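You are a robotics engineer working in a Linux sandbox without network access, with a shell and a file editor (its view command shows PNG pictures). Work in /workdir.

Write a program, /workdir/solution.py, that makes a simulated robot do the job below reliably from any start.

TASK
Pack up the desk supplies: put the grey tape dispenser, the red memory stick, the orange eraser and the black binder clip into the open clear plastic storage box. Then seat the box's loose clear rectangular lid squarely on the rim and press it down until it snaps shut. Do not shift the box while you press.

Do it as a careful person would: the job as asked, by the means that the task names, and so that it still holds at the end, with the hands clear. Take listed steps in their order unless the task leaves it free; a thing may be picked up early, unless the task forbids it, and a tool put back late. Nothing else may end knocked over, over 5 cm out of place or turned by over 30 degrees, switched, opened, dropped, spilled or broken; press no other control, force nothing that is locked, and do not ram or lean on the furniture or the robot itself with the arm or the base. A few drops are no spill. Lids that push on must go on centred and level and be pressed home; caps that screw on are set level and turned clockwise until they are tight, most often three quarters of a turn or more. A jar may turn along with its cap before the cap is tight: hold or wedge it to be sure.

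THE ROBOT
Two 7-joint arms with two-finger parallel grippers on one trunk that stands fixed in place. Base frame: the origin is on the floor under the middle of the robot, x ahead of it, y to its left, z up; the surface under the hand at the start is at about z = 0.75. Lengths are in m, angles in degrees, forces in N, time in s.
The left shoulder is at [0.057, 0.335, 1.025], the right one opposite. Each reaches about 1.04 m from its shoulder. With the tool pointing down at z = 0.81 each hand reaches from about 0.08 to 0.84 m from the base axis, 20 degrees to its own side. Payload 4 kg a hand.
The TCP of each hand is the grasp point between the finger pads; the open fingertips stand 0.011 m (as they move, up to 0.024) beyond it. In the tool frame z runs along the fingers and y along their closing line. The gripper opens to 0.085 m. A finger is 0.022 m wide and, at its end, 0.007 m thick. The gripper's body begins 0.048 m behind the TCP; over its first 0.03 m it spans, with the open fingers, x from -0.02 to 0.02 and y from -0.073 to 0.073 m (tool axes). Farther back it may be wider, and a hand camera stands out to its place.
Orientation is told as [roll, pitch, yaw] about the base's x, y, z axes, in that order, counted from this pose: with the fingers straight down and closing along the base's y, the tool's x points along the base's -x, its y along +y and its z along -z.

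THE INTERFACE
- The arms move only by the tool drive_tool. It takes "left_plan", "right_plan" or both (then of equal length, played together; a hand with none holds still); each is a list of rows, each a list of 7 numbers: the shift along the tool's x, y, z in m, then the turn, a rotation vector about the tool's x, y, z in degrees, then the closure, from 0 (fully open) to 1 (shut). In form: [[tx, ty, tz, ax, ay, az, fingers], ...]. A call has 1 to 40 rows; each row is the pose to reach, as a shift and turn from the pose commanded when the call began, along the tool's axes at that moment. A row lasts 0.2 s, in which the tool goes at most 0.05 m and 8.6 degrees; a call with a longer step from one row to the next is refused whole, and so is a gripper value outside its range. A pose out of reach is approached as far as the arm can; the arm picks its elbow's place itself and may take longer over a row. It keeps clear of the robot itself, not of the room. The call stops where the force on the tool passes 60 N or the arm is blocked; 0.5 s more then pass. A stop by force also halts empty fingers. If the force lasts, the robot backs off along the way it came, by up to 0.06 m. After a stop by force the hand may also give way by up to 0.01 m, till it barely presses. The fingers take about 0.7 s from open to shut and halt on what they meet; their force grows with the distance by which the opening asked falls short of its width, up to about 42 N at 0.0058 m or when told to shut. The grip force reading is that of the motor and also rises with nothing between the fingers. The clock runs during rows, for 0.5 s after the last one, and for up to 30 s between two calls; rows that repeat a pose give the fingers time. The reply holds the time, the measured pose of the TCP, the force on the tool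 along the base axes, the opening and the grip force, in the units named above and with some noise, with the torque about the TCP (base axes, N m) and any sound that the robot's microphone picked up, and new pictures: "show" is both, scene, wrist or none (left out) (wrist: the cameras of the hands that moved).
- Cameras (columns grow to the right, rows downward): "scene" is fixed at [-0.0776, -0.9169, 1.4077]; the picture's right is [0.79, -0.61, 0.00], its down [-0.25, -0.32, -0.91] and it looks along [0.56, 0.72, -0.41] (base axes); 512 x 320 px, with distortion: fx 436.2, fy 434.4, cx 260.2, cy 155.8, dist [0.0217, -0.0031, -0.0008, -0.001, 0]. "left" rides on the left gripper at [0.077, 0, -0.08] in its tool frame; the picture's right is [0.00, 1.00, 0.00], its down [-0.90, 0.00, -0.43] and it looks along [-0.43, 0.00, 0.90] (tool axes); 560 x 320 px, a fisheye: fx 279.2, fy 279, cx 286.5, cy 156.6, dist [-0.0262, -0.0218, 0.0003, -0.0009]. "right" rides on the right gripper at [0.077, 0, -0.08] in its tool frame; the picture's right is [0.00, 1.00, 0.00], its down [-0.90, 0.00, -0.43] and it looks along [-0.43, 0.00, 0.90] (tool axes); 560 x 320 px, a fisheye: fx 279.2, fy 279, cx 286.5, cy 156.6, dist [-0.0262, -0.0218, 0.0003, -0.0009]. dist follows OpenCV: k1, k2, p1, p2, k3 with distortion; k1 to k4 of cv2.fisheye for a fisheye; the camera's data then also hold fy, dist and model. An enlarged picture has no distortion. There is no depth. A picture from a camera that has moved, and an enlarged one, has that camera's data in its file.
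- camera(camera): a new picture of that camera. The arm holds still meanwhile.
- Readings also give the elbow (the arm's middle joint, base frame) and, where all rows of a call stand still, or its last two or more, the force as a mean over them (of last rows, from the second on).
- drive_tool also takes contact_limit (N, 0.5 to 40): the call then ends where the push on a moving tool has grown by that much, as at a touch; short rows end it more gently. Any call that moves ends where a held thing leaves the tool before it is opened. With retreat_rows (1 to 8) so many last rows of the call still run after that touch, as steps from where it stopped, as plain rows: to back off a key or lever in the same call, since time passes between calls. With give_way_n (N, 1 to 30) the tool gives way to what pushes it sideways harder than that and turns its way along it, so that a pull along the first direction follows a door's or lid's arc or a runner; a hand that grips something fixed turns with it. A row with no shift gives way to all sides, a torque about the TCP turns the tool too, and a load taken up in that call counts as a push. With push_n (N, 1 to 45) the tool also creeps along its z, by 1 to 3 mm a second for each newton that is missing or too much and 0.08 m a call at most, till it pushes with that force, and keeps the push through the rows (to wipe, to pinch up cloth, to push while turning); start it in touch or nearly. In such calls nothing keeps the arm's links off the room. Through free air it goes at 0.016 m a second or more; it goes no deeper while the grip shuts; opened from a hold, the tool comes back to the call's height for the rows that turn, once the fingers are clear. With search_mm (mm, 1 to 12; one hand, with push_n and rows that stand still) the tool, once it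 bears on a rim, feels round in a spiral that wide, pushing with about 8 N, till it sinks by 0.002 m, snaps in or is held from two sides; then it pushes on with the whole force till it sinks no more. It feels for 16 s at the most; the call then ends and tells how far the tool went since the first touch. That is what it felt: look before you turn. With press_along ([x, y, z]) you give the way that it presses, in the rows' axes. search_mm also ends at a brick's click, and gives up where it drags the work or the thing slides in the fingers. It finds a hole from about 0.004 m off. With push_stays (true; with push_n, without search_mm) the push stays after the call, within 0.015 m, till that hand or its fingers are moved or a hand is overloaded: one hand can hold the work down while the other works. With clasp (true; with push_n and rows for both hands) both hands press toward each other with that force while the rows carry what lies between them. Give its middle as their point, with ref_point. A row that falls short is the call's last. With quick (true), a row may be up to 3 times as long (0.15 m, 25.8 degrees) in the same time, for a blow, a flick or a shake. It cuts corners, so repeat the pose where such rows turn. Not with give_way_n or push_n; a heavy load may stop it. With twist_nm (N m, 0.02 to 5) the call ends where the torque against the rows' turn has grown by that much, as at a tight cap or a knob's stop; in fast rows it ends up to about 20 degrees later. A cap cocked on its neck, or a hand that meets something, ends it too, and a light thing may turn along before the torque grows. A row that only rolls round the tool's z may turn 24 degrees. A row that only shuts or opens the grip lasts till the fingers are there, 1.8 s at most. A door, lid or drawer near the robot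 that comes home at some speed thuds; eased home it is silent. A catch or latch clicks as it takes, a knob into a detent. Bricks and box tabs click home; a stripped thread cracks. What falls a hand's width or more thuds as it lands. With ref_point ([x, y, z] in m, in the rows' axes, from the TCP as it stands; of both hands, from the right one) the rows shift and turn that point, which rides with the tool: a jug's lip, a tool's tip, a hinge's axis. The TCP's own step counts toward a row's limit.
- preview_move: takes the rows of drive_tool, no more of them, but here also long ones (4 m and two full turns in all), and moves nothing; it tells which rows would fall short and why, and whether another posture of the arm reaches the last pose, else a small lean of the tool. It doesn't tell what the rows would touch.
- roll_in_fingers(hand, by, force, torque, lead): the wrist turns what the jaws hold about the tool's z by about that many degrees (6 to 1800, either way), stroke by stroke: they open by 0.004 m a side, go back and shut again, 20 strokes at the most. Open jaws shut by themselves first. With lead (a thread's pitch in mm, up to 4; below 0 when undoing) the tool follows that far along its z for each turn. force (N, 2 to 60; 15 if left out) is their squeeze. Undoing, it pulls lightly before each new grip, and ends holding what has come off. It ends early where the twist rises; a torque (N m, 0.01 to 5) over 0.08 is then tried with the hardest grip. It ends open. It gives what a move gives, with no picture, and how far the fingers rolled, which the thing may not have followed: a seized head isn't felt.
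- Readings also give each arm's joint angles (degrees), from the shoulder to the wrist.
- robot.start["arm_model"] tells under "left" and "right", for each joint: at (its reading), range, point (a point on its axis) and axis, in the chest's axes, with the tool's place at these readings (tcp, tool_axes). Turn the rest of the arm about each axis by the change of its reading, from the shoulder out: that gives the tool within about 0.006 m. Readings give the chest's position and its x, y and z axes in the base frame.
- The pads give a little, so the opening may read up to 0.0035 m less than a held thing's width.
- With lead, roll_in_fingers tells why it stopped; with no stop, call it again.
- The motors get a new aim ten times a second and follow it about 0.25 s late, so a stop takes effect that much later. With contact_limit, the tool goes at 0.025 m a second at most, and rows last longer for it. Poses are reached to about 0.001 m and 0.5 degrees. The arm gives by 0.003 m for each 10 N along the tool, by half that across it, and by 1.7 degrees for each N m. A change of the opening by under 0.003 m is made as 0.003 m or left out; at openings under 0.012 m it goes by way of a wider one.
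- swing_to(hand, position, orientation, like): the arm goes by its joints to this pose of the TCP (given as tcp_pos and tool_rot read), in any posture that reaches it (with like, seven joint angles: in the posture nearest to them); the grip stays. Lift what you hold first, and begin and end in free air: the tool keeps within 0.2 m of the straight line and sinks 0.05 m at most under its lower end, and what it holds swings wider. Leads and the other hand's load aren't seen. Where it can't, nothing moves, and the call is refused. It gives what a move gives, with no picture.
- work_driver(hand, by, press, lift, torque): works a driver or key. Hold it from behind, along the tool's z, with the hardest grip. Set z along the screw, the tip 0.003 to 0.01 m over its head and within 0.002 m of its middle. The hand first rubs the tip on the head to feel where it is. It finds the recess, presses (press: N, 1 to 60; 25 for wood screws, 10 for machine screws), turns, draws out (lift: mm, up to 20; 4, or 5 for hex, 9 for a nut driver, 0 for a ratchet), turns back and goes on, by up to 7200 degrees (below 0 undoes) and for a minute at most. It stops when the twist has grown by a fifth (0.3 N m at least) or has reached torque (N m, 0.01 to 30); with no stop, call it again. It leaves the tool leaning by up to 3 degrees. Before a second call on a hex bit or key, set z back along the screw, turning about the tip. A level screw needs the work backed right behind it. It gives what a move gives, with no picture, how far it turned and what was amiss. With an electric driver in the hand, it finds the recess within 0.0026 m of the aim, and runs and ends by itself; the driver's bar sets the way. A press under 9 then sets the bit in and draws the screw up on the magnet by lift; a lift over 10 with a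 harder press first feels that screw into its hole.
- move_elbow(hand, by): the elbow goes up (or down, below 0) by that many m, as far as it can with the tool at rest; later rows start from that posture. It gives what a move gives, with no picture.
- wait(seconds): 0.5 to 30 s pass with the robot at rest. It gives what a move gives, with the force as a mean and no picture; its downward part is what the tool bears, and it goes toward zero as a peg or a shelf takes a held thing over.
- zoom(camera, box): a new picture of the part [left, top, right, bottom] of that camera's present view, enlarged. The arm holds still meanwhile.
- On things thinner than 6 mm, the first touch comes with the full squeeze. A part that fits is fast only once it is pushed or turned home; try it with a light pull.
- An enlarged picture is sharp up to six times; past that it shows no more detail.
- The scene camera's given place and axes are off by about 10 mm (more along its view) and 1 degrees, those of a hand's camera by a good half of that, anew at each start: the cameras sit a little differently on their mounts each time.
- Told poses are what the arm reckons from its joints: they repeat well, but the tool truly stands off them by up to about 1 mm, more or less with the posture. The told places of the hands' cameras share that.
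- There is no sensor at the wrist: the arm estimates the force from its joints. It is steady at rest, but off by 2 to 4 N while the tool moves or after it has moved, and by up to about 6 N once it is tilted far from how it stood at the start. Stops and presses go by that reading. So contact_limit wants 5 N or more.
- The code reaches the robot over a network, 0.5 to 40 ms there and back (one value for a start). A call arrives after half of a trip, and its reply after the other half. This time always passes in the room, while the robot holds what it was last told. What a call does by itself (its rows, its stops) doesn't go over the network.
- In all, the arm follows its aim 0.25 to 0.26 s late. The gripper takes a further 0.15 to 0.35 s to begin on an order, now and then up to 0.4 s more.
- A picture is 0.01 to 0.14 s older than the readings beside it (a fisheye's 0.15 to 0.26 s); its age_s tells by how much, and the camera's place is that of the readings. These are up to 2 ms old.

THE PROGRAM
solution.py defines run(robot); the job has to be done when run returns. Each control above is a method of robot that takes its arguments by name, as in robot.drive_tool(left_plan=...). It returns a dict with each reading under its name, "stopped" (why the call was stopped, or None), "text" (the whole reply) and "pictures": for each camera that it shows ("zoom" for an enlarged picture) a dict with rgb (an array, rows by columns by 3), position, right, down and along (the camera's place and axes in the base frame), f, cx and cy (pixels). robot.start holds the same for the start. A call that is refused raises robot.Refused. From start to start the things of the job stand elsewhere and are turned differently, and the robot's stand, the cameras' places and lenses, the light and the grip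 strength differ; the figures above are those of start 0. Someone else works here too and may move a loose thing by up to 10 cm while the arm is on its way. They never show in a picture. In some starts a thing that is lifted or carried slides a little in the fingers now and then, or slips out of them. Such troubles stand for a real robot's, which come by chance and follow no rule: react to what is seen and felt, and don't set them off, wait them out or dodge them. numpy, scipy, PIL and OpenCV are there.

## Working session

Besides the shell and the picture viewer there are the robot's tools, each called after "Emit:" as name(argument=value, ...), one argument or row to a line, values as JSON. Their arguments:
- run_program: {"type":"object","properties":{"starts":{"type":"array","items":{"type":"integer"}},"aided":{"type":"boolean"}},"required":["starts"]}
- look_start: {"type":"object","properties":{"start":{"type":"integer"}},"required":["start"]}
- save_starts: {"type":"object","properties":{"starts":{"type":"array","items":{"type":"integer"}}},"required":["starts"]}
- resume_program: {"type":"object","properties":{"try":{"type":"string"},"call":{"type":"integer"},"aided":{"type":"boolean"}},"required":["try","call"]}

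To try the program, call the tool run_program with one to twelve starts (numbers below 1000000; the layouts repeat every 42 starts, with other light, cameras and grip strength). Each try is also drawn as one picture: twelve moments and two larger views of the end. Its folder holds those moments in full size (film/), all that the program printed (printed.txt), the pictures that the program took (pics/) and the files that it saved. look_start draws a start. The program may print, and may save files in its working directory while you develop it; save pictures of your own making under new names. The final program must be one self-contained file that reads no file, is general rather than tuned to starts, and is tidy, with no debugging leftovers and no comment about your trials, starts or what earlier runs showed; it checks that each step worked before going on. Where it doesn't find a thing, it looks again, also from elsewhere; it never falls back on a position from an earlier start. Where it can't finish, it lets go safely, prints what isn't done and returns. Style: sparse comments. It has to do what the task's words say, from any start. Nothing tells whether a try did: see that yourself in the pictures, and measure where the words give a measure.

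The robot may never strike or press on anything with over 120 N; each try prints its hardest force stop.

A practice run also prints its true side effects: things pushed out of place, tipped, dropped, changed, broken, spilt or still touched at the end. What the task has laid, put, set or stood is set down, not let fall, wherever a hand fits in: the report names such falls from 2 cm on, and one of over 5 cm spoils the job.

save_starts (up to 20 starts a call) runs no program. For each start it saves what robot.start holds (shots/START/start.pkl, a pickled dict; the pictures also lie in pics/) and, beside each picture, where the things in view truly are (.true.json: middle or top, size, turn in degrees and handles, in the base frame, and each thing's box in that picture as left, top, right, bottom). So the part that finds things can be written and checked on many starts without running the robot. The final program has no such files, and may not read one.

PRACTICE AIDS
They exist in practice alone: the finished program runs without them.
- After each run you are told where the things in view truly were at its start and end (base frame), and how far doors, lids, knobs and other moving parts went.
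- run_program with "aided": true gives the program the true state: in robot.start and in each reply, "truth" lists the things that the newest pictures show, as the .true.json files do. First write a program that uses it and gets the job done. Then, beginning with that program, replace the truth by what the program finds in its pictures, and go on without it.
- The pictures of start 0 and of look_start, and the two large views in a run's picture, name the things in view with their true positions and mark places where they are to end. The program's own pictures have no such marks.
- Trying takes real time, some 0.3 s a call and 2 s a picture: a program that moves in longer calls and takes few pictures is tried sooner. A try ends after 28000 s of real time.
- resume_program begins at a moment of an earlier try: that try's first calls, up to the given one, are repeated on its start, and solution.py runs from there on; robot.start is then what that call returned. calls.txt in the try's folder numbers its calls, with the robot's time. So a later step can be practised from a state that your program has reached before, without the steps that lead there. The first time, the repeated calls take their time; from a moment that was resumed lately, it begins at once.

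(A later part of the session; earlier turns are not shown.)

```bash
cd /workdir; cat src/a_geom.py src/b_motion.py src/c_things.py; cat dev/inhand.py; cat dev/build.py
```

```text
"""Packs four desk supplies into the storage box and snaps its lid shut.

Everything is found with the hand cameras. Each supply is gripped, set down in the box and looked for there;
the lid is carried between both hands, squared on the rim by touch and pressed until the snap is heard."""
from collections import namedtuple
from itertools import product

import cv2
import numpy as np
from scipy import ndimage
from scipy.optimize import least_squares
from scipy.spatial.transform import Rotation

DESK = 0.750
UP = np.array([0.0, 0.0, 1.0])
DOWN_POSE = np.diag([-1.0, 1.0, -1.0])
HANDS = ("left", "right")
SIDE = {"left": 1, "right": -1}
SHOULDER = {"left": np.array([0.057, 0.335, 1.025]), "right": np.array([0.057, -0.335, 1.025])}
UPPER_ARM, FOREARM, HAND_LENGTH = 0.421, 0.314, 0.310
CAMERA_AT = np.array([0.077, 0.0, -0.08])
CAMERA_PITCH = 25.5
READY_JOINTS = (0, 20, 0, 70, 0, 60, 0)
FULL_OPENING, PAD_HALF_WIDTH = 0.085, 0.011


# ---------------------------------------------------------------- geometry

def wrap(angle, period=360):
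    return (angle + period / 2) % period - period / 2


def turn(vector):
    return Rotation.from_rotvec(vector, degrees=True).as_matrix()


def turn_z(angle):
    return turn(np.multiply.outer(angle, UP))


def heading(angle):
    a = np.radians(angle)
    return np.stack([np.cos(a), np.sin(a), np.zeros_like(a)], -1)


def bearing(vector):
    return np.degrees(np.arctan2(vector[..., 1], vector[..., 0]))


def point(xy, z):
    return np.array([xy[0], xy[1], z])


def leaning(lean, toward):
    """The turn that swings downward fingers by `lean` toward the bearing `toward`."""
    return turn(-np.asarray(lean)[..., None] * heading(np.asarray(toward) + 90.0))


def attitude(facing, lean=0.0, toward=0.0):
    """Tool axes with the camera on the side `facing` and the fingers leaning."""
    return leaning(lean, toward) @ turn_z(np.asarray(facing) + 180.0) @ DOWN_POSE


def from_rpy(rpy):
    return Rotation.from_euler("xyz", rpy, degrees=True).as_matrix() @ DOWN_POSE


def to_rpy(axes):
    return Rotation.from_matrix(axes @ DOWN_POSE).as_euler("xyz", degrees=True)


def tilt_and_facing(hand, place, axes):
    """Splits tool axes into a tilt vector and a facing unwrapped about the arm's bearing."""
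    normal = np.cross(-UP, axes[:, 2])
    sine = np.linalg.norm(normal)
    tilt = normal / max(sine, 1e-9) * np.degrees(np.arctan2(sine, -axes[2, 2]))
    arm = bearing(place - HAND_LENGTH * axes[:, 2] - SHOULDER[hand])
    return tilt, arm + wrap(bearing(turn(-tilt) @ axes[:, 0]) - arm)


def reach_margin(hand, place, axes, stretch=0.715):
    """How comfortably (m, below 0: not at all) the arm takes these poses with its elbow up."""
    fingers = axes[..., 2]
    wrist = place - HAND_LENGTH * fingers - SHOULDER[hand]
    span = np.linalg.norm(wrist, axis=-1)
    along = wrist / span[..., None]
    rise = UP - along * along[..., 2:]
    rise /= np.linalg.norm(rise, axis=-1, keepdims=True)
    cosine = np.clip((UPPER_ARM ** 2 + span ** 2 - FOREARM ** 2) / (2 * UPPER_ARM * span), -1, 1)[..., None]
    forearm = wrist - UPPER_ARM * (cosine * along + np.sqrt(1 - cosine ** 2) * rise)
    forearm /= np.linalg.norm(forearm, axis=-1, keepdims=True)

    def angle(a, b):
        size = np.linalg.norm(a, axis=-1) * np.linalg.norm(b, axis=-1) + 1e-9
        return np.degrees(np.arccos(np.clip((a * b).sum(-1) / size, -1, 1)))

    hinge = np.cross(forearm, fingers)
    bend = angle(forearm, fingers)
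    twist = angle(hinge, np.cross(UP, along))
    roll = angle(hinge, -axes[..., 1])
    slack = np.minimum.reduce([bend - 15, 108 - bend, 115 - twist, 148 - roll])
    return np.minimum.reduce([stretch - span, span - 0.33, slack * 0.002])



# ---------------------------------------------------------------- arms

def between(hand, start, end, step=0.045, spin=8.0, rows=None):
    """Evenly spaced poses up to `end`; the turn never goes round behind the wrist."""
    (tilt0, facing0), (tilt1, facing1) = tilt_and_facing(hand, *start), tilt_and_facing(hand, *end)
    sweep = np.hypot(np.linalg.norm(tilt1 - tilt0), facing1 - facing0) * 1.1
    rows = rows or int(max(np.linalg.norm(end[0] - start[0]) / step, sweep / spin)) + 1
    t = np.arange(1, rows + 1)[:, None] / rows
    axes = turn(tilt0 + (tilt1 - tilt0) * t) @ attitude(facing0 + (facing1 - facing0) * t[:, 0])
    return list(zip(start[0] + (end[0] - start[0]) * t, axes))


class Arms:
    """Cartesian moves in the base frame on top of the robot's relative rows."""

    def __init__(self, robot):
        self.robot = robot
        self.reply = robot.start
        self.closure = {hand: 0.0 for hand in HANDS}
        self.aim = {hand: self.pose(hand) for hand in HANDS}
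        self.snapped = self.lost = False

    def pose(self, hand):
        return np.array(self.reply[hand + "_tcp_pos"]), from_rpy(self.reply[hand + "_tool_rot"])

    def width(self, hand):
        return self.reply[hand + "_width"]

    def force(self, hand):
        return np.array(self.reply[hand + "_ft_force"])

    def holds(self, hand):
        return not self.lost and self.width(hand) > (1 - self.closure[hand]) * FULL_OPENING + 0.002

    def rows(self, hand, poses):
        start, start_axes = self.aim[hand]
        return [[*map(float, start_axes.T @ (place - start)),
                 *map(float, Rotation.from_matrix(start_axes.T @ axes).as_rotvec(degrees=True)),
                 float(self.closure[hand])] for place, axes in poses]

    def order(self, control, **arguments):
        """Calls a control; False if the robot refused, stopped or fell short."""
        try:
            self.reply = control(**arguments)
        except self.robot.Refused as refusal:
            print("Refused:", refusal)
            return False
        self.snapped |= "snap" in self.reply["text"]
        self.lost |= "left the tool" in self.reply["text"]
        return not self.reply["stopped"] and "out of reach" not in self.reply["text"]

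    def play(self, paths, rest=0, **options):
        """Plays the hands' paths together; False if they didn't get to the end."""
        paths = {hand: poses + poses[-1:] * rest for hand, poses in paths.items()}
        count = len(next(iter(paths.values())))
        size = 40 if count <= 40 else 30
        for first in range(0, count, size):
            parts = {hand: poses[first:first + size] for hand, poses in paths.items()}
            plans = {hand + "_plan": self.rows(hand, poses) for hand, poses in parts.items()}
            halted = not self.order(self.robot.drive_tool, **plans, **options)
            for hand, poses in parts.items():
                self.aim[hand] = self.pose(hand) if halted else poses[-1]
            if halted:
                return False
        return True

    def move(self, hand, place, axes=None, step=0.045, **options):
        end = place, self.aim[hand][1] if axes is None else axes
        return self.play({hand: between(hand, self.aim[hand], end, step)}, **options)

    def move_both(self, poses, step=0.045, **options):
        rows = max(len(between(hand, self.aim[hand], pose, step)) for hand, pose in poses.items())
        return self.play({hand: between(hand, self.aim[hand], pose, rows=rows) for hand, pose in poses.items()}, **options)

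    def set_fingers(self, hand, width):
        self.closure[hand] = 1 - width / FULL_OPENING
        self.play({hand: [self.aim[hand]]}, rest=1)

    def swing(self, hand, place, axes):
        arrived = self.order(self.robot.swing_to, hand=hand, position=[float(v) for v in place],
                             orientation=[float(v) for v in to_rpy(axes)], like=list(READY_JOINTS))
        self.aim[hand] = self.pose(hand)
        return arrived

# ---------------------------------------------------------------- things and the hand's shape

class Thing:
    """A rounded block standing on a level surface; `yaw` is the bearing of its length."""

    def __init__(self, name, size, corner=0.0, xy=(0.0, 0.0), yaw=0.0, foot=DESK):
        self.name, self.size, self.corner = name, np.array(size), corner
        self.xy, self.yaw, self.foot = np.array(xy[:2], float), float(yaw), foot

    def at(self, xy, yaw, foot=None):
        return Thing(self.name, self.size, self.corner, xy, yaw, self.foot if foot is None else foot)

    @property
    def top(self):
        return self.foot + self.size[2]

    @property
    def centre(self):
        return point(self.xy, self.foot + self.size[2] / 2)

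    def outside(self, points):
        """Signed distance from the footprint."""
        c, s = np.cos(np.radians(self.yaw)).item(), np.sin(np.radians(self.yaw)).item()
        x, y = points[..., 0] - float(self.xy[0]), points[..., 1] - float(self.xy[1])
        u = abs(c * x + s * y) - float(self.size[0] / 2 - self.corner)
        v = abs(c * y - s * x) - float(self.size[1] / 2 - self.corner)
        return np.sqrt(np.maximum(u, 0) ** 2 + np.maximum(v, 0) ** 2) + np.minimum(np.maximum(u, v), 0) - self.corner

    def gap(self, points):
        return np.maximum(self.outside(points), points[..., 2] - float(self.top))

    def outline(self, spacing):
        """Points round the footprint, from its middle and unturned, with their outward normals."""
        half = self.size[:2] / 2 - self.corner
        points, normals = [], []
        for side in range(4):
            normal, along = heading(90.0 * side), heading(90.0 * side + 90)
            out, run = half[side % 2], half[1 - side % 2]
            for t in np.linspace(-run, run, int(2 * run / spacing) + 2):
                points.append((out + self.corner) * normal + t * along)
                normals.append(normal)
            for angle in np.linspace(0, 90, int(1.57 * self.corner / spacing) + 2)[1:-1]:
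                normals.append(heading(90.0 * side + angle))
                points.append(out * normal + run * along + self.corner * normals[-1])
        return np.array(points), np.array(normals)

    def shell(self, spacing=0.02):
        ring = self.outline(spacing)[0]
        return np.vstack([ring - UP * self.size[2] / 2, ring + UP * self.size[2] / 2])


BOX = Thing("storage box", (0.228, 0.154, 0.102), 0.022)
LID = Thing("lid", (0.236, 0.162, 0.010), 0.026)
TAPE = Thing("tape dispenser", (0.150, 0.058, 0.072), 0.004)
STICK = Thing("memory stick", (0.065, 0.019, 0.011))
ERASER = Thing("eraser", (0.062, 0.022, 0.012))
CLIP = Thing("binder clip", (0.053, 0.032, 0.017))
BOX_WALL, BOX_TAPER, BOX_FLOOR = 0.003, 0.005, DESK + 0.004


def blocks(item):
    """The item's shape; the dispenser is a low base with a cutter, a hump and a roll on it."""
    if item.name != TAPE.name:
        return [item]
    return [Thing(item.name, size, 0.003, item.centre + ahead * heading(item.yaw), item.yaw, item.foot)
            for ahead, size in ((0.0, (0.150, 0.058, 0.037)), (-0.063, (0.024, 0.058, 0.060)),
                                (0.034, (0.056, 0.058, 0.054)), (-0.004, (0.130, 0.022, 0.072)))]


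def finger_angle(width):
    return np.arccos((width / 2 - 0.0057) / 0.0575) - 0.8716


def fingertip(width):
    """How far the fingertips stand beyond the TCP."""
    angle = finger_angle(width)
    return 0.037 * np.sin(angle) + 0.044 * np.cos(angle) - 0.033


def hand_parts(width):
    """The gripper's fingers, links and camera as convex point sets in the tool frame."""
    angle, tip, pad = finger_angle(width), fingertip(width), width / 2
    knee = (pad + 0.0255, tip - 0.051)
    crank = (0.0306 + 0.0315 * np.cos(angle) + 0.0038 * np.sin(angle),
             0.0315 * np.sin(angle) - 0.0038 * np.cos(angle) - 0.0835)
    chains = [[(0.011, pad, tip - 0.037), (0.011, pad, tip), (0.011, pad + 0.007, tip), (0.009, pad + 0.0135, tip - 0.009),
               (0.011, pad + 0.0135, tip - 0.037)],
              [(0.0195, pad + 0.006, tip - 0.039), (0.015, knee[0] + 0.005, knee[1] + 0.005),
               (0.015, knee[0] + 0.0065, knee[1]), (0.015, crank[0] + 0.0065, crank[1]),
               (0.015, crank[0] + 0.004, crank[1] - 0.006), (0.02, 0.03, -0.092), (0.02, 0.015, -0.075),
               (0.0195, pad, tip - 0.045)]]
    parts = []
    for chain in map(np.array, chains):
        edge = np.vstack([np.linspace(a, b, int(np.linalg.norm(b - a) / 0.011) + 1, endpoint=False)
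                          for a, b in zip(chain, np.roll(chain, -1, 0))])
        parts += [np.vstack([edge * (1, side, 1), edge * (-1, side, 1)]) for side in (1, -1)]
    for xs, ys, zs in (((-0.02, 0.02), (-0.03, 0, 0.03), (-0.049, -0.06, -0.072)),
                       ((0.064, 0.081, 0.098), (-0.014, 0.014), (-0.084, -0.1, -0.116)),
                       ((-0.054, -0.04), (-0.015, 0.015), (-0.085, -0.103, -0.121)),
                       ((0.045, 0.079), (-0.046, 0, 0.046), (-0.137, -0.168))):
        parts.append(np.array([(x, y, z) for x in xs for y in ys for z in zs]))
    rings = ((0.03, -0.083), (0.0375, -0.095), (0.0375, -0.11), (0.0375, -0.125), (0.046, -0.14), (0.046, -0.17))
    parts.append(np.vstack([radius * heading(np.arange(0.0, 360, 30)) + UP * z for radius, z in rings]))
    return parts


def hand_points(width):
    return np.vstack(hand_parts(width))

exec(open('/workdir/dev/common.py').read())
import re
def inhand(pattern):
    for f in sorted(glob.glob(f'/workdir/runs/{pattern}/log.txt')):
        D=pickle.load(open(f.replace('log.txt','pics.pkl'),'rb')); P={p['n']:p for p in D['pics']}
        for m in re.finditer(r'#(\d+) t\d+ in hand (\w+ ?[a-z]*) 0 (\S+) (\S+) (\S+) (\S+)',open(f).read()):
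            p=P[int(m[1])]; k={k.name:k for k in ITEMS}[m[2].strip()]
            yield f.split('/')[3]+'#'+m[1],p,mkview(p,D['mounts'][p['hand']],p['width']),k.at((float(m[3]),float(m[4])),float(m[5]),float(m[6])),D['mounts'][p['hand']]
import sys,os,re
src=''.join(open('/workdir/src/'+f).read() for f in sorted(os.listdir('/workdir/src')) if f.endswith('.py'))
if sys.argv[1]=='final':
    src=''.join(l for l in src.splitlines(True) if not re.match(r'\s*note\(',l))
else:
    src+=open('/workdir/dev/debug.py').read()
    for f in sys.argv[2:]: src+=open(f).read()
compile(src,'solution.py','exec')
open('/workdir/solution.py','w').write(src); print(len(src.splitlines()),'lines')
```

```bash
cd /workdir; cat src/d_vision.py
```

```text
# ---------------------------------------------------------------- seeing

class View:
    """A hand camera's picture; `mount` (shift, then turn) corrects the camera's told place."""

    def __init__(self, picture, mount, hidden=()):
        self.picture, self.mount, self.hidden = picture, np.array(mount), hidden
        self.told_axes = np.array([picture["right"], picture["down"], picture["along"]], float).T
        self.told_place = np.array(picture["position"], float)
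        self.focal = np.array([picture["f"], picture.get("fy", picture["f"])])
        self.middle = np.array([picture["cx"], picture["cy"]])
        self.angles = np.linspace(0, 1.25, 2000)
        self.radii = self.angles * (1 + sum(k * self.angles ** (2 * i + 2) for i, k in enumerate(picture["dist"])))
        rgb = np.asarray(picture["rgb"])
        rows, columns = np.indices(rgb.shape[:2])
        blind = (np.hypot(columns - self.middle[0], rows - self.middle[1]) > 0.93 * self.focal[0]).astype(np.uint8)
        for part in hidden:
            ahead = part[(part - self.told_place) @ self.told_axes[:, 2] > 0.02]
            if len(ahead) > 2:
                cv2.fillConvexPoly(blind, cv2.convexHull(self.project(ahead).astype(np.int32)), 1)
        margin = 9 if self.mount.any() else 31
        blind = cv2.dilate(blind, np.ones((margin, margin), np.uint8)) > 0
        self.colour = np.log(rgb.astype(np.float32) + 6)
        self.colour -= self.desk_colour(self.colour[~blind])
        self.colour[blind] = np.nan

    @staticmethod
    def desk_colour(pixels):
        light = pixels[pixels[:, 1] > np.percentile(pixels[:, 1], 80) - 0.5]
        warmth = light[:, 0] - light[:, 2]
        low, high = np.percentile(warmth, (45, 90))
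        return np.median(light[(warmth >= low) & (warmth <= high)], 0)

    def without(self, thing):
        return View(self.picture, self.mount, [*self.hidden, thing.shell() @ turn_z(thing.yaw).T + thing.centre])

    def camera(self, mount=None):
        mount = self.mount if mount is None else mount
        return self.told_place + self.told_axes @ mount[:3], self.told_axes @ turn(mount[3:])

    def project(self, points):
        place, axes = self.camera()
        local = (points - place) @ axes
        off = np.hypot(local[..., 0], local[..., 1]) + 1e-12
        radius = np.interp(np.arctan2(off, local[..., 2]), self.angles, self.radii, right=3.0)
        return local[..., :2] * (radius / off)[..., None] * self.focal + self.middle

    def on_level(self, pixels, z, mount=None):
        place, axes = self.camera(mount)
        flat = (pixels - self.middle) / self.focal
        radius = np.linalg.norm(flat, axis=-1, keepdims=True) + 1e-12
        angle = np.interp(radius, self.radii, self.angles)
        rays = np.concatenate([flat / radius * np.sin(angle), np.cos(angle)], -1) @ axes.T
        return place + rays * ((z - place[2]) / rays[..., 2])[..., None]

    def sample(self, points):
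        """Log colours relative to the desk's at a 2-d array of points; NaN where nothing is seen."""
        pixels = self.project(points).astype(np.float32)
        return cv2.remap(self.colour, pixels, None, cv2.INTER_LINEAR, borderValue=(np.nan,) * 3)


def grid(centre, half, step, z, yaw=0.0):
    """Points on a level, indexed [along the yaw, across it]."""
    u, v = (np.arange(-round(h / step), round(h / step) + 1) * step for h in np.broadcast_to(half, 2))
    return point(centre, z) + u[:, None, None] * heading(yaw) + v[None, :, None] * heading(yaw + 90.0)


def plastic(colour):
    """Rises where the bluish clear plastic covers what lies behind it."""
    return colour[..., 2] - 0.5 * colour[..., 0]


def search_outline(view, shape, centre, half, step=0.005):
    """The pose within `half` of `centre` at which the shape's outline stands out most."""
    border = int(0.16 / step)
    levels = [grid(centre, np.add(half, border * step), step, z) for z in (shape.top, shape.foot)]
    images = [plastic(view.sample(level)) for level in levels]
    inner = levels[0][border:-border, border:-border]
    to_camera = (view.camera()[0] - inner).astype(np.float32)

    def shifted(image, offset):
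        i, j = border + np.rint(offset[:2] / step).astype(int)
        return image[i:i + inner.shape[0], j:j + inner.shape[1]]

    best, found = -1.0, None
    for yaw in range(0, 180, 3):
        points, normals = (part @ turn_z(float(yaw)).T for part in shape.outline(0.022))
        score = np.zeros(inner.shape[:2], np.float32)
        for spot, normal in zip(points, normals):
            steps = [shifted(image, spot - (0.006 + inset) * normal) - shifted(image, spot + (0.006 - inset) * normal)
                     for image, inset in zip(images, (0.0, BOX_TAPER * (shape.name == BOX.name)))]
            beyond = to_camera @ normal.astype(np.float32) > spot @ normal
            score += np.nan_to_num(np.clip(np.where(beyond, steps[1], steps[0]), -0.04, 0.08))
        if score.max() > best:
            best, found = score.max(), shape.at(inner.reshape(-1, 3)[score.argmax()], yaw)
    return found


def outline_edges(view, thing, reach):
    """Pixels and heights of the edge found within `reach` of the thing's outline, and how many were sought."""
    points, normals = (part @ turn_z(thing.yaw).T for part in thing.outline(0.007))
    points += point(thing.xy, thing.top)
    count = len(points)
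    beyond = ((view.camera()[0] - points) * normals).sum(1) > -0.005
    if thing.name == BOX.name:
        points, normals = points[~beyond], normals[~beyond]
    else:
        points[:, 2] -= np.where(beyond, thing.size[2], 0.001)
    pixel = (view.camera()[0][2] - thing.top) / view.focal[0]
    offsets = np.arange(-reach - 3 * pixel, reach + 3 * pixel, pixel / 3)
    lines = points[:, None] + offsets[:, None] * normals[:, None]
    tangents = np.cross(UP, normals)[:, None]
    profiles = np.mean([plastic(view.sample(lines + t * tangents)) for t in np.linspace(-0.003, 0.003, 5)], 0)
    slopes = -ndimage.gaussian_filter1d(profiles, 3.0, axis=1, order=1, mode="nearest", truncate=3.0)[:, 8:-8] * 7.5
    seen = np.isfinite(slopes).all(1)
    slopes, points, normals = slopes[seen], points[seen], normals[seen]
    peak = slopes.argmax(1)
    inner = np.clip(peak, 1, slopes.shape[1] - 2)
    before, top, after = (slopes[np.arange(len(peak)), inner + k] for k in (-1, 0, 1))
    clear = (peak == inner) & (top > 0.025)
    shift = offsets[8 + inner] + pixel / 3 * 0.5 * (after - before) / np.maximum(2 * top - before - after, 1e-9)
    edge = (points + shift[:, None] * normals)[clear]
    return view.project(edge), edge[:, 2], count


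def fit_outline(views, thing, calibrate=False):
    """Refines the thing's pose on its edges in the views, and if asked the camera's mount as well.

    Returns the thing and the share of its outline that was found where it should be."""
    swell = 0.0
    for reach in (0.016, 0.008, 0.004, 0.003):
        edges = [outline_edges(view, thing, reach) for view in views]
        if sum(len(heights) for _, heights, _ in edges) < 20:
            return thing, 0.0
        mount = views[0].mount

        def misfit(values):
            trial = thing.at(values[:2] / 1000, values[2])
            trial_mount = np.append(values[4:7] / 1000, values[7:]) if calibrate else None
            gaps = [trial.outside(view.on_level(pixels, heights, trial_mount)) * 1000 - values[3]
                    for view, (pixels, heights, _) in zip(views, edges)]
            return np.concatenate(gaps + [values[3:] * (0.5, 0.1, 0.1, 0.1, 1, 1, 1)[:len(values) - 3]])

        start = [*thing.xy * 1000, thing.yaw, swell] + ([*mount[:3] * 1000, *mount[3:]] if calibrate else [])
        fit = least_squares(misfit, start, loss="cauchy", f_scale=reach * 150, x_scale="jac", max_nfev=30)
        thing, swell = thing.at(fit.x[:2] / 1000, fit.x[2]), fit.x[3]
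        for view in views if calibrate else ():
            view.mount = np.append(fit.x[4:7] / 1000, fit.x[7:])
    return thing, float((abs(fit.fun) < 1.0).sum() / sum(count for _, _, count in edges))


def redness(colour):
    return colour[..., 0] - colour[..., 1]


def yellowness(colour):
    return colour[..., 1] - colour[..., 2]


def desk_like(colour):
    return (abs(redness(colour)) < 0.12) & (abs(yellowness(colour) + 0.01) < 0.12) & (colour[..., 1] > -0.65)


def patch_masks(kind, colour, step):
    """Masks that may hold the small item's telling patch of colour."""
    red, yellow, light = redness(colour), yellowness(colour), colour[..., 1]
    if kind.name == STICK.name:
        return [(red > level) & (yellow < 0.08) for level in (0.5, 0.32)]
    if kind.name == ERASER.name:
        return [(red > level) & (yellow > 0.1) for level in (0.33, 0.22)]
    around = cv2.morphologyEx(np.nan_to_num(light, nan=-3), cv2.MORPH_CLOSE, np.ones((int(0.045 / step),) * 2, np.uint8))
    return [(light < around - level) & (red < 0.2) for level in (0.95, 0.75, 0.55)]


# The patch at each small item's rear end: its longer and shorter side, and the height it is seen at.
PATCH = {STICK.name: (0.051, 0.019, 0.009), ERASER.name: (0.038, 0.022, 0.010), CLIP.name: (0.032, 0.020, 0.012)}


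def find_patches(view, kind, centre, half, step):
    length, width, height = PATCH[kind.name]
    crosswise = kind.name == CLIP.name
    level = grid(centre, half, step, DESK + height)
    colour = cv2.GaussianBlur(view.sample(level), None, 0.0008 / step)
    unseen, on_desk = np.isnan(colour[..., 0]), desk_like(colour)
    for mask in patch_masks(kind, colour, step):
        mask = cv2.morphologyEx(mask.astype(np.uint8), cv2.MORPH_CLOSE, np.ones((3, 3), np.uint8))
        for contour in cv2.findContours(mask, cv2.RETR_EXTERNAL, cv2.CHAIN_APPROX_NONE)[0]:
            if not 0.3 < cv2.contourArea(contour) * step ** 2 / (length * width) < 2.6:
                continue
            blob = cv2.drawContours(np.zeros_like(mask), [contour], 0, 1, -1)
            spots = level[blob > 0][:, :2]
            spread, directions = np.linalg.eigh(np.cov(spots.T))
            sizes = np.sqrt(12 * spread[::-1])
            ring = cv2.dilate(blob, np.ones((2 * int(0.012 / step) + 1,) * 2, np.uint8)) > blob
            misfit = abs(np.log(sizes / (length, np.clip(sizes[1], kind.size[2], width))))
            filled = len(spots) * step ** 2 / sizes.prod()
            badness = 2 * misfit[0] + 0.8 * misfit[1] + 2 * abs(1 - filled) + 2 * unseen[ring].mean()
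            if crosswise:
                inside = colour[blob > 0]
                badness += (1.5 * max(0.0, 0.8 - on_desk[ring].mean()) + 5 * max(0.0, np.median(redness(inside)) + 0.02)
                            + 2 * max(0.0, np.median(inside[:, 1]) + 0.8))
            if badness < 1:
                xy, yaw = spots.mean(0), bearing(directions[:, 1 - crosswise])
                own = sizes[1] if crosswise else length + 0.001
                yaw += 180 * (end_detail(view, xy, yaw + 180, own) > end_detail(view, xy, yaw, own))
                rear = xy - own / 2 * heading(yaw)[:2]
                if crosswise:
                    rear, yaw, contrast = fit_clip_back(view, rear, yaw)
                    badness = 0.6 * badness + max(0.0, 0.9 - contrast)
                yield kind.at(rear + kind.size[0] / 2 * heading(yaw)[:2], yaw, DESK), badness


def fit_clip_back(view, rear, yaw):
    """The nearby pose in which the edges of the clip's back are sharpest; a gleam on its top doesn't upset them."""
    half = CLIP.size[1] / 2
    edges = np.array([(0, y, 0, -1, 0, 0) for y in np.linspace(0.002 - half, half - 0.002, 10)]
                     + [(x, side * half, 0, 0, side, 0) for x in np.linspace(0.002, 0.013, 4) for side in (1, -1)])
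    centres = grid(rear, 0.007, 0.001, DESK + 0.014).reshape(-1, 1, 3)
    inset = 2 * (view.camera()[0][2] - DESK) / view.focal[0]
    fits = []
    for angle in yaw + np.arange(-36.0, 37.0, 2.0):
        outer, inner = (view.sample(centres + (edges[:, :3] + k * edges[:, 3:]) @ turn_z(angle).T)[..., 1]
                        for k in (inset, -inset))
        contrast = np.tanh(np.nan_to_num(outer - inner) / 0.6).mean(1)
        fits.append((centres[contrast.argmax(), 0, :2], angle, contrast.max()))
    return max(fits, key=lambda fit: fit[2])


def end_detail(view, xy, yaw, length):
    """How much fine detail (a plug, a bare end, handles) lies just beyond one end of a patch."""
    beyond = grid(xy + (length / 2 + 0.009) * heading(yaw)[:2], (0.004, 0.016), 0.001, DESK + 0.007, yaw)
    return np.sort(np.nan_to_num(abs(np.diff(view.sample(beyond)[..., 1].mean(0), 2))))[-8:].mean()


def mean_under(window, image):
    return cv2.filter2D(image, -1, (window / window.sum()).astype(np.float32), borderType=cv2.BORDER_CONSTANT)


def find_dispenser(view, centre, half, step, yaws):
    """The best match of a yellow strip of tape, part of which may glare white, in a bluish grey frame."""
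    level = grid(centre, np.add(half, 0.08), step, DESK + 0.058)
    colour = view.sample(level)
    yellow = np.nan_to_num(np.clip(yellowness(colour), -0.2, 0.28) * (redness(colour) < 0.15))
    tape = np.where(colour[..., 2] > 0.4, np.float32(0.2), yellow)
    window = grid((0, 0), 0.085, step, 0.0)
    matches = []
    for yaw in yaws:
        body, strip = (Thing("", size, yaw=yaw).outside(window) for size in ((0.142, 0.055, 0), (0.120, 0.019, 0)))
        parts = ((tape, strip < 0), (yellow.clip(0), strip < 0),
                 (np.maximum(yellow, tape - 0.2), (body < 0) & (strip > 0.003)), (yellow, (body > 0) & (body < 0.008)))
        strip, tint, frame, beyond = (mean_under(part, image) for image, part in parts)
        match = np.minimum.reduce([(strip - 1.3 * frame + 0.3 * beyond) / 0.38, strip / 0.16, tint / 0.12])
        matches.append((TAPE.at(level.reshape(-1, 3)[match.argmax()], yaw), match.max()))
    item, match = max(matches, key=lambda found: found[1])
    return item, max(0.0, 0.8 - match) / 0.5


def find_item(view, kind, centre, half, step):
    """Sightings of the item within `half` of `centre`, each with how badly it matches (0 to 1), best first."""
    if kind.name == TAPE.name:
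        item, _ = find_dispenser(view, centre, half, 0.003, np.arange(0.0, 180, 6))
        item, badness = find_dispenser(view, item.xy, 0.01, step, item.yaw + np.arange(-5.0, 5.1, 1))
        light = np.nan_to_num(view.sample(grid(item.xy, (0.04, 0.02), 0.002, DESK + 0.048, item.yaw))[..., 1], nan=-0.7)
        beside_strip = light[:, [0, 1, 2, -3, -2, -1]]
        to_dark_hub = item.yaw + 180 * (beside_strip[:11].mean() < beside_strip[-11:].mean())
        found = [(item.at(item.xy + 0.004 * heading(to_dark_hub)[:2], to_dark_hub), badness)]
    else:
        found = find_patches(view, kind, centre, half, step)
    return sorted((sighting for sighting in found if sighting[1] < 1), key=lambda sighting: sighting[1])


def find_front_edge(view):
    """How far ahead the desk begins on the robot's left."""
    level = grid((0.5, 0.28), (0.14, 0.2), 0.004, DESK)
    warm = view.sample(level)[..., 0]
    steps = np.nan_to_num(np.clip(warm[4:] - warm[:-4], -0.3, 0.3)).sum(1)
    return level[2 + abs(steps).argmax(), 0, 0]


class Clutter(Thing):
    """Other things on the desk, as a map of the distance to them."""

    STEP = 0.004

    def __init__(self, level, mask, height):
        super().__init__("clutter", (0.0, 0.0, height), xy=level[0, 0])
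        self.distance = np.ones(mask.shape, np.float32)
        if mask.any():
            self.distance[:] = (ndimage.distance_transform_edt(~mask) - ndimage.distance_transform_edt(mask)) * self.STEP

    def outside(self, points):
        i, j = (np.clip(((points[..., k] - float(self.xy[k])) / self.STEP + 0.5).astype(int), 0, self.distance.shape[k] - 1)
                for k in (0, 1))
        return self.distance[i, j]


def without_specks(mask, size):
    return cv2.morphologyEx(mask.astype(np.uint8), cv2.MORPH_OPEN, np.ones((size, size), np.uint8))


def find_tall_clutter(view, front_edge, front_height=0.102, back_height=0.29):
    """Large dark things such as a file rack, which is low at its front and tall behind.

    Its walls mirror the desk, so the dark patch may begin only at their upper edges."""
    level = grid((0.75, -0.1), (0.45, 0.7), Clutter.STEP, DESK)
    light, camera = view.sample(level)[..., 1], view.camera()[0] - level[0, 0]
    dark = (light < -1.0) & (level[..., 0] > front_edge + 0.05)
    dark = without_specks(cv2.morphologyEx(without_specks(dark, 3), cv2.MORPH_CLOSE, np.ones((3, 3), np.uint8)), 13)
    mask = np.zeros_like(dark)
    for contour in cv2.findContours(dark, cv2.RETR_EXTERNAL, cv2.CHAIN_APPROX_NONE)[0]:
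        if cv2.contourArea(contour) * Clutter.STEP ** 2 > 0.01:
            nearer = np.rint(contour - (contour - camera[1::-1] / Clutter.STEP) * front_height / camera[2]).astype(np.int32)
            hull = cv2.convexHull(np.vstack([contour, nearer]))
            walls = cv2.fillConvexPoly(np.zeros_like(dark), hull, 1) & (light < -0.4)
            cv2.fillConvexPoly(mask, cv2.convexHull(cv2.findNonZero(without_specks(walls, 5))), 1)
    depth = level[..., 0] - level[..., 0][mask > 0].min(initial=9.0)
    return [Clutter(level, mask > 0, front_height), Clutter(level, (mask > 0) & (depth > 0.11), back_height)]


def find_low_clutter(view, front_edge, lid, known):
    """Whatever else lies on the lid's side of the desk."""
    level = grid((0.7, 0.25), (0.45, 0.65), Clutter.STEP, DESK)
    colour = view.sample(level)
    mask = (yellowness(colour) < -0.13) | (colour[..., 1] < -0.7)
    mask &= (level[..., 0] > front_edge + 0.015) & (level[..., 1] > lid.xy[1])
    camera = view.camera()[0]
    for thing in known:
        for z in thing.foot, thing.top:
            mask &= thing.outside(camera + (level - camera) * (camera[2] - z) / (camera[2] - DESK)) > 0.02
    patches = ndimage.label(without_specks(mask, 2))[0]
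    larger_than_items = np.bincount(patches.ravel()) * Clutter.STEP ** 2 > 0.0018
    return Clutter(level, (patches > 0) & larger_than_items[patches], 0.09)
```

```bash
cd /workdir; cat src/e_plan.py src/f_lid.py
```

```text
# ---------------------------------------------------------------- planning a pick and a put

TRAVEL_FLOOR = BOX.top + 0.025

# The width between the pads, their turn from the item's sides, their places along it and the fingertips' height.
Grip = namedtuple("Grip", "width turn spots height")
GRIPS = {TAPE.name: [Grip(0.058, 0, (0.0, 0.0), 0.014)],
         STICK.name: [Grip(0.019, 0, (-0.020, 0.008), 0.0015)],
         ERASER.name: [Grip(0.022, 0, (-0.017, 0.017), 0.0015), Grip(0.062, 90, (0.0, 0.0), 0.0015)],
         CLIP.name: [Grip(0.032, 0, (-0.017, -0.016), 0.0015)]}
ROLL_GRIP = Grip(0.019, 0, (0.022, 0.036), 0.056)
ROOMY = 0.012
STRETCH = 0.730
RANDOM = np.random.default_rng(0)
RESTING_SPOT = {hand: np.array([0.48, 0.47 * SIDE[hand], DESK]) for hand in HANDS}


def maximise(rate, low, high):
    """Climbs from many random rows of parameters at once, with ever fewer climbers and shorter steps."""
    low, high = np.array(low, float), np.array(high, float)
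    rows = RANDOM.uniform(low, high, (8000, len(low)))
    scores = rate(rows)
    for stage, count in enumerate((128, 128, 96, 64, 48, 32, 24, 16, 12, 8, 4, 2, 1)):
        shape = count, 900 // count, len(low)
        steps = (high - low) * 0.12 * 0.83 ** stage * RANDOM.normal(size=shape) * (RANDOM.random(shape) < 0.4)
        steps[:, 0] = 0
        trials = np.clip(rows[np.argsort(-scores)[:count], None] + steps, low, high)
        rated = rate(trials.reshape(-1, len(low))).reshape(count, -1)
        rows, scores = trials[np.arange(count), rated.argmax(1)], rated.max(1)
    return rows[0]


def posed(points, place, axes):
    return points.astype(np.float32) @ np.swapaxes(axes, 1, 2).astype(np.float32) + place[:, None].astype(np.float32)


def headroom(points, place, axes, clutter):
    """How far a hand with these points stays, in each pose, from all that stands on the desk."""
    points = posed(points, place, axes)
    return np.minimum.reduce([points[..., 2] - TRAVEL_FLOOR] + [thing.gap(points) - 0.02 for thing in clutter]).min(1)


def route(hand, start, end, points, clutter):
    """Poses through the free air, straight if that suits the arm, else by a detour."""
    place, axes = between(hand, start, end, rows=2)[0]
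    arm = bearing(place - SHOULDER[hand])
    routes = []
    for rise, pull, lean in product((0, 0.03, 0.08), (0, 0.08), (0, 20)):
        via = place + rise * UP - pull * heading(arm), leaning(lean, arm) @ axes
        poses = between(hand, start, via) + between(hand, via, end)
        along = [np.array(part) for part in zip(*poses)]
        room = np.minimum(headroom(points, *along, clutter) + 0.004, reach_margin(hand, *along, STRETCH) + 0.002)
        routes.append((0.03 * (rise + pull) + 0.0001 * lean - np.minimum(room, 0).sum(), poses))
    return min(routes, key=lambda option: option[0])[1]


def viewpoint(hand, target, distance, facing, points, clutter):
    """The free tool pose whose camera looks at the target most steeply, from at least this distance.

    `facing` is the wished-for turn of the camera's side from the arm's bearing."""
    arm = bearing(target - SHOULDER[hand])
    tilt, side = (v.ravel() for v in np.meshgrid(np.arange(-21.0, 46.0, 3.0), np.arange(-90.0, 91.0, 10.0)))
    swing = leaning(tilt, arm)
    axes = swing @ attitude(arm + side, CAMERA_PITCH, arm + side)
    options = []
    for extra in (0.0, 0.03, 0.07, 0.14):
        place = target + (distance + extra) * (swing @ UP) - axes @ CAMERA_AT
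        room = np.minimum(reach_margin(hand, place, axes, 0.705), headroom(points, place, axes, clutter))
        cost = np.where(room > 0, abs(tilt) + 0.6 * abs(side - facing) + 300 * extra, np.inf)
        options.append((cost.min(), place[cost.argmin()], axes[cost.argmin()]))
    cost, *pose = min(options, key=lambda option: option[0])
    if np.isinf(cost):
        return viewpoint(hand, target + 0.25 * (RESTING_SPOT[hand] - target), distance + 0.03, facing, points, clutter)
    return pose


def way_out(axes, blend, rise):
    """The shift that backs the hand out by `rise` in height, between upright and along the fingers."""
    return (UP + blend[:, None] * (axes[:, :, 2] / np.minimum(axes[:, 2:, 2], -0.3) - UP)) * rise


def room_in_box(box, points):
    depth = float(box.top) - points[..., 2]
    return np.maximum(-box.outside(points) - BOX_WALL - depth * (BOX_TAPER / float(box.size[2])), -depth)


def clearance(points, back, things, box=None):
    """The least gap to the things and to the box's walls from inside, while the points back out."""
    room = np.ones(len(points))
    for share in (0.0, 0.15, 0.3, 0.5, 0.75):
        moved = points + (share * back[:, None]).astype(np.float32)
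        for thing in things:
            if share * (TRAVEL_FLOOR - DESK) < thing.size[2]:
                room = np.minimum(room, thing.gap(moved).min(1))
        if box:
            room = np.minimum(room, room_in_box(box, moved).min(1))
    return room


def reach_in_and_out(hand, place, axes, back):
    return np.minimum(reach_margin(hand, place, axes, STRETCH), reach_margin(hand, place + back, axes, STRETCH)) + 0.002


def shunned(failed, place, axes):
    """A penalty for tool poses like those that have failed."""
    return sum(0.012 * (np.linalg.norm(place - spot, axis=-1) < 0.03)
               * np.clip(5 * (axes * turned).sum((-1, -2)) - 14, 0, 1) for spot, turned in failed)


def worth(margins):
    margins = np.minimum(margins, ROOMY)
    least = margins.min(0)
    return least + 3 * np.minimum(least - 0.004, 0) + 0.2 * margins.sum(0)


class Goal:
    """Where an item may be set down: inside `area` (with walls, if it is the box), clear of `neighbours`."""

    def __init__(self, area, neighbours, cost):
        self.area, self.neighbours, self.cost = area, neighbours, cost
        self.walled = area.name == BOX.name
        self.floor = BOX_FLOOR if self.walled else DESK


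class Transfer:
    """One way for one hand to grip an item, and the search for its best poses."""

    PICK, PUT = slice(0, 5), slice(5, 12)

    def __init__(self, hand, item, grip, obstacles, failed, walls=None):
        self.hand, self.item, self.grip, self.failed, self.walls = hand, item, grip, failed, walls
        self.obstacles = [thing for thing in obstacles if thing.outside(item.centre) < 0.2]
        self.heavy = item.name == TAPE.name
        self.width = grip.width
        self.opening, self.release = self.width + (0.014 if walls else 0.020), self.width + 0.009
        first, last = grip.spots
        pitch, tilt = (32, 20) if self.heavy else (42, 28)
        self.low = [0, -pitch, -8, first, 0, -0.45, -0.45, -180, -tilt, -tilt, 0, -0.03]
        self.high = [1, pitch, 8, last, 1, 0.45, 0.45, 180, tilt, tilt, 1, 0.0 if self.heavy else 0.017]

    def pick_poses(self, rows):
        """Tool poses at the item, the ways out, and how the item will sit in the tool frame."""
        flip, pitch, roll, spot, blend = rows.T
        item, tip = self.item, fingertip(self.width)
        facing = item.yaw + self.grip.turn + 180 * (flip > 0.5)
        level = attitude(facing, pitch, facing)
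        axes = leaning(roll, facing + 90) @ level
        bite = min(0.014, 0.4 * (item.size[2] - self.grip.height))
        place = item.centre + spot[:, None] * heading(item.yaw) - axes[:, :, 2] * (tip - bite)
        place += 0.009 * np.sin(np.radians(pitch))[:, None] * heading(facing)
        lowest = tip * axes[:, 2, 2] - PAD_HALF_WIDTH * abs(axes[:, 2, 0]) - (self.opening / 2 + 0.005) * abs(axes[:, 2, 1])
        place[:, 2] = item.foot + self.grip.height - lowest
        offset = np.einsum("nji,nj->ni", level, item.centre - place) * (1, 0, 1)
        hold = offset, np.swapaxes(level, 1, 2) @ turn_z(item.yaw)
        return place, axes, way_out(axes, blend, TRAVEL_FLOOR - item.foot), hold

    def put_poses(self, rows, hold, goal):
        """Tool poses with the item just down, the ways out, and the item's middle and axes there."""
        u, v, yaw, tilt_x, tilt_y, blend, hover = rows.T
        area, (offset, held_axes) = goal.area, hold
        item_axes = turn(np.stack([tilt_x, tilt_y, 0 * yaw], -1)) @ turn_z(area.yaw + yaw)
        axes = item_axes @ np.swapaxes(held_axes, 1, 2)
        centre = area.centre + np.stack([u, v, 0 * u], -1) * area.size @ turn_z(area.yaw).T
        to_centre = (axes @ offset[..., None])[..., 0]
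        finger_low = (to_centre[:, 2] - fingertip(self.width) * axes[:, 2, 2] + PAD_HALF_WIDTH * abs(axes[:, 2, 0])
                      + (self.release / 2 + 0.007) * abs(axes[:, 2, 1]))
        centre[:, 2] = goal.floor + np.maximum(abs(item_axes[:, 2]) @ self.item.size / 2, finger_low) + np.maximum(hover, 0)
        return centre - to_centre, axes, way_out(axes, blend, TRAVEL_FLOOR - goal.floor), centre, item_axes

    def pick_room(self, place, axes, back):
        item, points = self.item, posed(hand_points(self.opening), place, axes)
        room = points[..., 2].min(1) - item.foot + ROOMY
        if self.heavy and not self.walls:
            room = np.minimum(room, blocks(item)[-1].gap(points).min(1) + 0.004)
        return np.minimum(room, clearance(points, back, self.obstacles, self.walls))

    def put_room(self, place, axes, back, shell, goal):
        points = np.concatenate([posed(hand_points(self.release), place, axes), shell], 1)
        return clearance(points, back, goal.neighbours, goal.area if goal.walled else None)

    def rate(self, rows, goal):
        """The rows' scores, and their least margins of reach and room."""
        *pick, hold = self.pick_poses(rows[:, self.PICK])
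        *put, centre, item_axes = self.put_poses(rows[:, self.PUT], hold, goal)
        shell = posed(self.item.shell(), centre, item_axes)
        margins = np.full((4, len(rows)), ROOMY)
        margins[:2] = reach_in_and_out(self.hand, *pick), reach_in_and_out(self.hand, *put)
        if goal.walled:
            margins[2] = room_in_box(goal.area, shell).min(1)
        hopeful = margins.min(0) > -0.01
        margins[2:, ~hopeful] -= 0.1
        margins[2, hopeful] = self.put_room(*(part[hopeful] for part in put), shell[hopeful], goal)
        margins[3, hopeful] = self.pick_room(*(part[hopeful] for part in pick))
        _, pitch, roll, spot, blend = rows[:, self.PICK].T
        awkward_pick = (0.00004 * abs(pitch) + 0.0007 * abs(roll) + 0.003 * blend + 0.007 * (self.grip.turn > 0)
                        + 0.06 * abs(spot - np.mean(self.grip.spots)) + shunned(self.failed, *pick[:2]))
        drop, hover = centre[:, 2] - goal.floor - self.item.size[2] / 2, np.maximum(rows[:, -1], 0)
        awkward_put = ((0.6 if self.heavy else 0.3) * drop + 2 * np.maximum(drop - 0.014, 0) + 0.7 * hover
                       + goal.cost(shell) + 0.5 * shunned(self.failed, *put[:2]))
        return worth(margins) - awkward_pick - awkward_put, margins.min(0)

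    def solve(self, goal):
        self.goal, self.row = goal, maximise(lambda rows: self.rate(rows, goal)[0], self.low, self.high)[None]
        self.score, self.margin = (float(value[0]) for value in self.rate(self.row, goal))
        *pick, self.hold = self.pick_poses(self.row[:, self.PICK])
        self.pick = [part[0] for part in pick]
        *self.put, centre, item_axes = (part[0] for part in self.put_poses(self.row[:, self.PUT], self.hold, goal))
        self.outcome = self.item.at(centre, bearing(item_axes[:, 0]), goal.floor)
        return self


def best_transfer(item, goal, obstacles, failed):
    options = [Transfer(hand, item, grip, obstacles, failed) for hand in HANDS for grip in GRIPS[item.name]
               if SIDE[hand] * item.xy[1] > -0.2]
    return max((option.solve(goal) for option in options), key=lambda option: option.score)


class Shift(Transfer):
    """Moving the packed dispenser to a wall by its roll; a hand that holds its body is too wide to get there."""

    LIFT = 0.007 * UP

    def __init__(self, hand, item, box, obstacles):
        super().__init__(hand, item, ROLL_GRIP, obstacles, [], box)
        yaw = 180 * round(wrap(item.yaw - box.yaw) / 180)
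        self.low[7:10], self.high[7:10] = (yaw - 4, -8, -8), (yaw + 4, 8, 8)

# ---------------------------------------------------------------- planning the lid's way

LEANS = np.arange(0.0, 43.0, 3.0)
SEATED_FOOT, CARRIED_FOOT = BOX.top - 0.006, TRAVEL_FLOOR + 0.004
SHUT_HAND = hand_points(0.0)
DRAG_COST, CLASP_COST = 0.005, 0.011

# A clasp spans the lid's length, width or a diagonal, with both cameras on the left (0) or right (180).
Style = namedtuple("Style", "span length cost facing")
SPANS = (0, LID.size[0], 0.0), (90, LID.size[1], 0.0), (34.7, 0.272, 0.022), (-34.7, 0.272, 0.022)
STYLES = [Style(*span, facing) for span, facing in product(SPANS, (0, 180))]


def clasp_axis(lid, style):
    """The bearing from the right hand to the left one."""
    return (lid.yaw + style.span) % 180


def clasp_poses(hand, lid, style, leans, gap=0.0):
    """Poses in which the side of the shut fingers lies flat against the lid's skirt."""
    axis = clasp_axis(lid, style)
    sine, cosine = np.sin(np.radians(leans))[..., None], np.cos(np.radians(leans))[..., None]
    out = SIDE[hand] * (style.length / 2 + PAD_HALF_WIDTH + gap)
    place = point(lid.xy, lid.foot + 0.0012) + out * heading(axis)
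    place = place - heading(axis - 90) * (0.024 * sine - 0.007 * cosine + 0.002) + UP * (0.0243 * cosine + 0.007 * sine)
    return place, attitude(axis + style.facing, leans, axis - 90)


def clasp_margins(lid, shifts, obstacles, failed):
    """The least margin of reach and room, indexed [shift of the lid, style, hand, lean]."""
    margins = np.full((len(shifts), len(STYLES), 2, len(LEANS)), -1.0, np.float32)
    lift = UP * (CARRIED_FOOT - lid.foot)
    for style, hand in product(STYLES, HANDS):
        if abs(clasp_axis(lid, style) - 90) > 68:
            continue
        place, axes = clasp_poses(hand, lid, style, LEANS, 0.012)
        place, axes = place + shifts[:, None], np.broadcast_to(axes, (len(shifts), *axes.shape))
        margin = np.minimum(reach_margin(hand, place, axes, STRETCH), reach_margin(hand, place + lift, axes, STRETCH))
        hopeful = margin > -0.01
        points = posed(SHUT_HAND, place[hopeful], axes[hopeful])
        for thing in obstacles:
            margin[hopeful] = np.minimum(margin[hopeful], thing.gap(points).min(1) - 0.005)
        margins[:, STYLES.index(style), HANDS.index(hand)] = np.minimum(margin, 0.025) - shunned(failed, place, axes)
    return margins


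def way_margins(lid, shifts, target):
    """The least margin of reach while the lid is carried from each shifted place to the target, indexed alike."""
    margins = np.ones((len(shifts), len(STYLES), 2, len(LEANS)), np.float32)
    for (i, style), (j, hand), share in product(enumerate(STYLES), enumerate(HANDS), np.arange(1, 8) / 8):
        twist = clasp_axis(target, style) - clasp_axis(lid, style)
        passing = lid.at(lid.xy + share * (target.xy - lid.xy), lid.yaw + share * twist, CARRIED_FOOT)
        place, axes = clasp_poses(hand, passing, style, LEANS)
        margin = reach_margin(hand, place + (1 - share) * shifts[:, None], axes, STRETCH) + 0.003
        margins[:, i, j] = np.minimum(margins[:, i, j], margin)
    return margins


def style_worths(margins):
    margin = margins.max(-1).min(-1)
    return np.minimum(margin, 0.02 + 0.01 * margin) + 3 * np.minimum(margin - 0.005, 0) - [style.cost for style in STYLES]


def carry_worth(margins):
    return style_worths(margins).max(-1)


def best_clasp(margins):
    best = style_worths(margins).argmax()
    choice = (margins[best] - 0.0002 * abs(LEANS - 24)).argmax(1)
    return STYLES[best], dict(zip(HANDS, LEANS[choice]))


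Touch = namedtuple("Touch", "margin hand places above axes")


def best_touch(hand, spots, width, obstacles):
    """Tool places that put the fingertips on these spots, with the hand leaning as reach and room demand."""
    leans, swerves = (v.ravel() for v in np.meshgrid(LEANS, np.arange(-30.0, 31.0, 15.0)))
    toward = bearing(spots[0] - SHOULDER[hand]) + swerves
    axes = attitude(toward, leans, toward)
    places = spots[:, None] - axes @ (-PAD_HALF_WIDTH, 0, fingertip(width))
    raised = places + UP * max(TRAVEL_FLOOR - spots[0, 2], 0.03)
    margin = reach_margin(hand, np.vstack([places, raised]), axes, STRETCH).min(0)
    hopeful = margin > -0.015
    points = posed(hand_points(width), np.zeros((hopeful.sum(), 3)), axes[hopeful]) + places[:, hopeful, None]
    for thing in obstacles:
        margin[hopeful] = np.minimum(margin[hopeful], thing.gap(points).min((0, 2)) - 0.008)
    best = (np.minimum(margin, 0.015) - 0.0002 * abs(leans - 12) - 0.0001 * abs(swerves)).argmax()
    return Touch(margin[best], hand, places[:, best], raised[0, best], axes[best])


def best_slide(lid, shift, obstacles):
    start = point(lid.xy, lid.top)
    spots = np.linspace(start, start + shift, int(np.linalg.norm(shift) / 0.03) + 2)
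    touches = [best_touch(hand, spots, FULL_OPENING, obstacles) for hand in HANDS]
    return max(touches, key=lambda touch: min(touch.margin, 0.012) + 0.01 * SIDE[touch.hand] * lid.xy[1])


def plan_lid(lid, box, clutter, front_edge, failed):
    """The lid's next pose on its way to the rim and the clasp that takes it there (None: slide it).

    Where no clasp suits both the lid's place and the rim, it is slid or set down turned first."""
    obstacles, unshifted = [box] + clutter, np.zeros((1, 3))
    seat = lid.at(box.xy, box.yaw, SEATED_FOOT)
    at_seat = clasp_margins(seat, unshifted, clutter, failed)[0]
    if lid.foot > DESK:
        return seat, best_clasp(np.minimum(clasp_margins(lid, unshifted, clutter, failed)[0], at_seat))
    shifts = np.array([lid.centre] + [(x, y, lid.centre[2]) for x in np.arange(front_edge + 0.09, front_edge + 0.36, 0.025)
                                      for y in np.arange(-0.05, 0.41, 0.025)]) - lid.centre
    poses = [lid.at(lid.xy, lid.yaw + angle) for angle in range(0, 180, 15)]

    def room(pose, shifts):
        rim = pose.outline(0.03)[0] @ turn_z(pose.yaw).T + pose.centre + shifts[:, None]
        return np.minimum.reduce([rim[..., 0] - front_edge + 0.03] + [thing.outside(rim) for thing in obstacles]).min(1)

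    margins, to_seat = np.full((2, len(poses), len(shifts), *at_seat.shape), -1.0, np.float32)
    for pose, margin, whole_way in zip(poses, margins, to_seat):
        free = room(pose, shifts) > 0.015
        free[0] |= pose is poses[0]
        margin[free] = clasp_margins(pose, shifts[free], obstacles, failed)
        whole_way[free] = np.minimum(np.minimum(margin[free], at_seat), way_margins(pose, shifts[free], seat))
    direct = carry_worth(to_seat)
    onward = np.maximum(direct, direct.max(1, keepdims=True) - DRAG_COST)
    way = np.minimum.reduce([room(lid, shifts * share) for share in (0.15, 0.3, 0.45, 0.6, 0.8, 1.0)])
    options = []
    for index in np.nonzero(way >= min(0.006, way[0] - 0.002))[0]:
        cost = 0.0
        if index:
            cost = DRAG_COST + 0.01 * np.linalg.norm(shifts[index]) + 0.2 * max(0.0, 0.015 - way[index])
            cost += 6 * max(0.0, 0.002 - best_slide(lid, shifts[index], obstacles).margin)
        options.append((direct[0, index] - cost, index, seat, to_seat[0, index]))
        to_stop = np.minimum(margins[0, index], margins)
        via = np.minimum(carry_worth(to_stop), onward - 0.001) + 0.1 * (direct - onward).clip(-0.02) - CLASP_COST
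        via -= 0.002 * np.linalg.norm(shifts - shifts[index], axis=1) + cost
        for turned, spot in enumerate(via.argmax(1)):
            stop = lid.at(lid.xy + shifts[spot, :2], poses[turned].yaw)
            options.append((via[turned, spot], index, stop, to_stop[turned, spot].copy()))
    best, step = -0.06, None
    for score, index, target, at_ends in sorted(options, key=lambda option: -option[0])[:200]:
        if score <= best:
            break
        throughout = np.minimum(at_ends, way_margins(lid, shifts[[index]], target)[0])
        score += carry_worth(throughout) - carry_worth(at_ends)
        if score > best:
            best = score
            step = (lid.at(lid.xy + shifts[index, :2], lid.yaw), None) if index else (target, best_clasp(throughout))
    note('lid plan', best, step and (step[0].xy, step[0].yaw, step[0].foot, step[1]))
    return step
```

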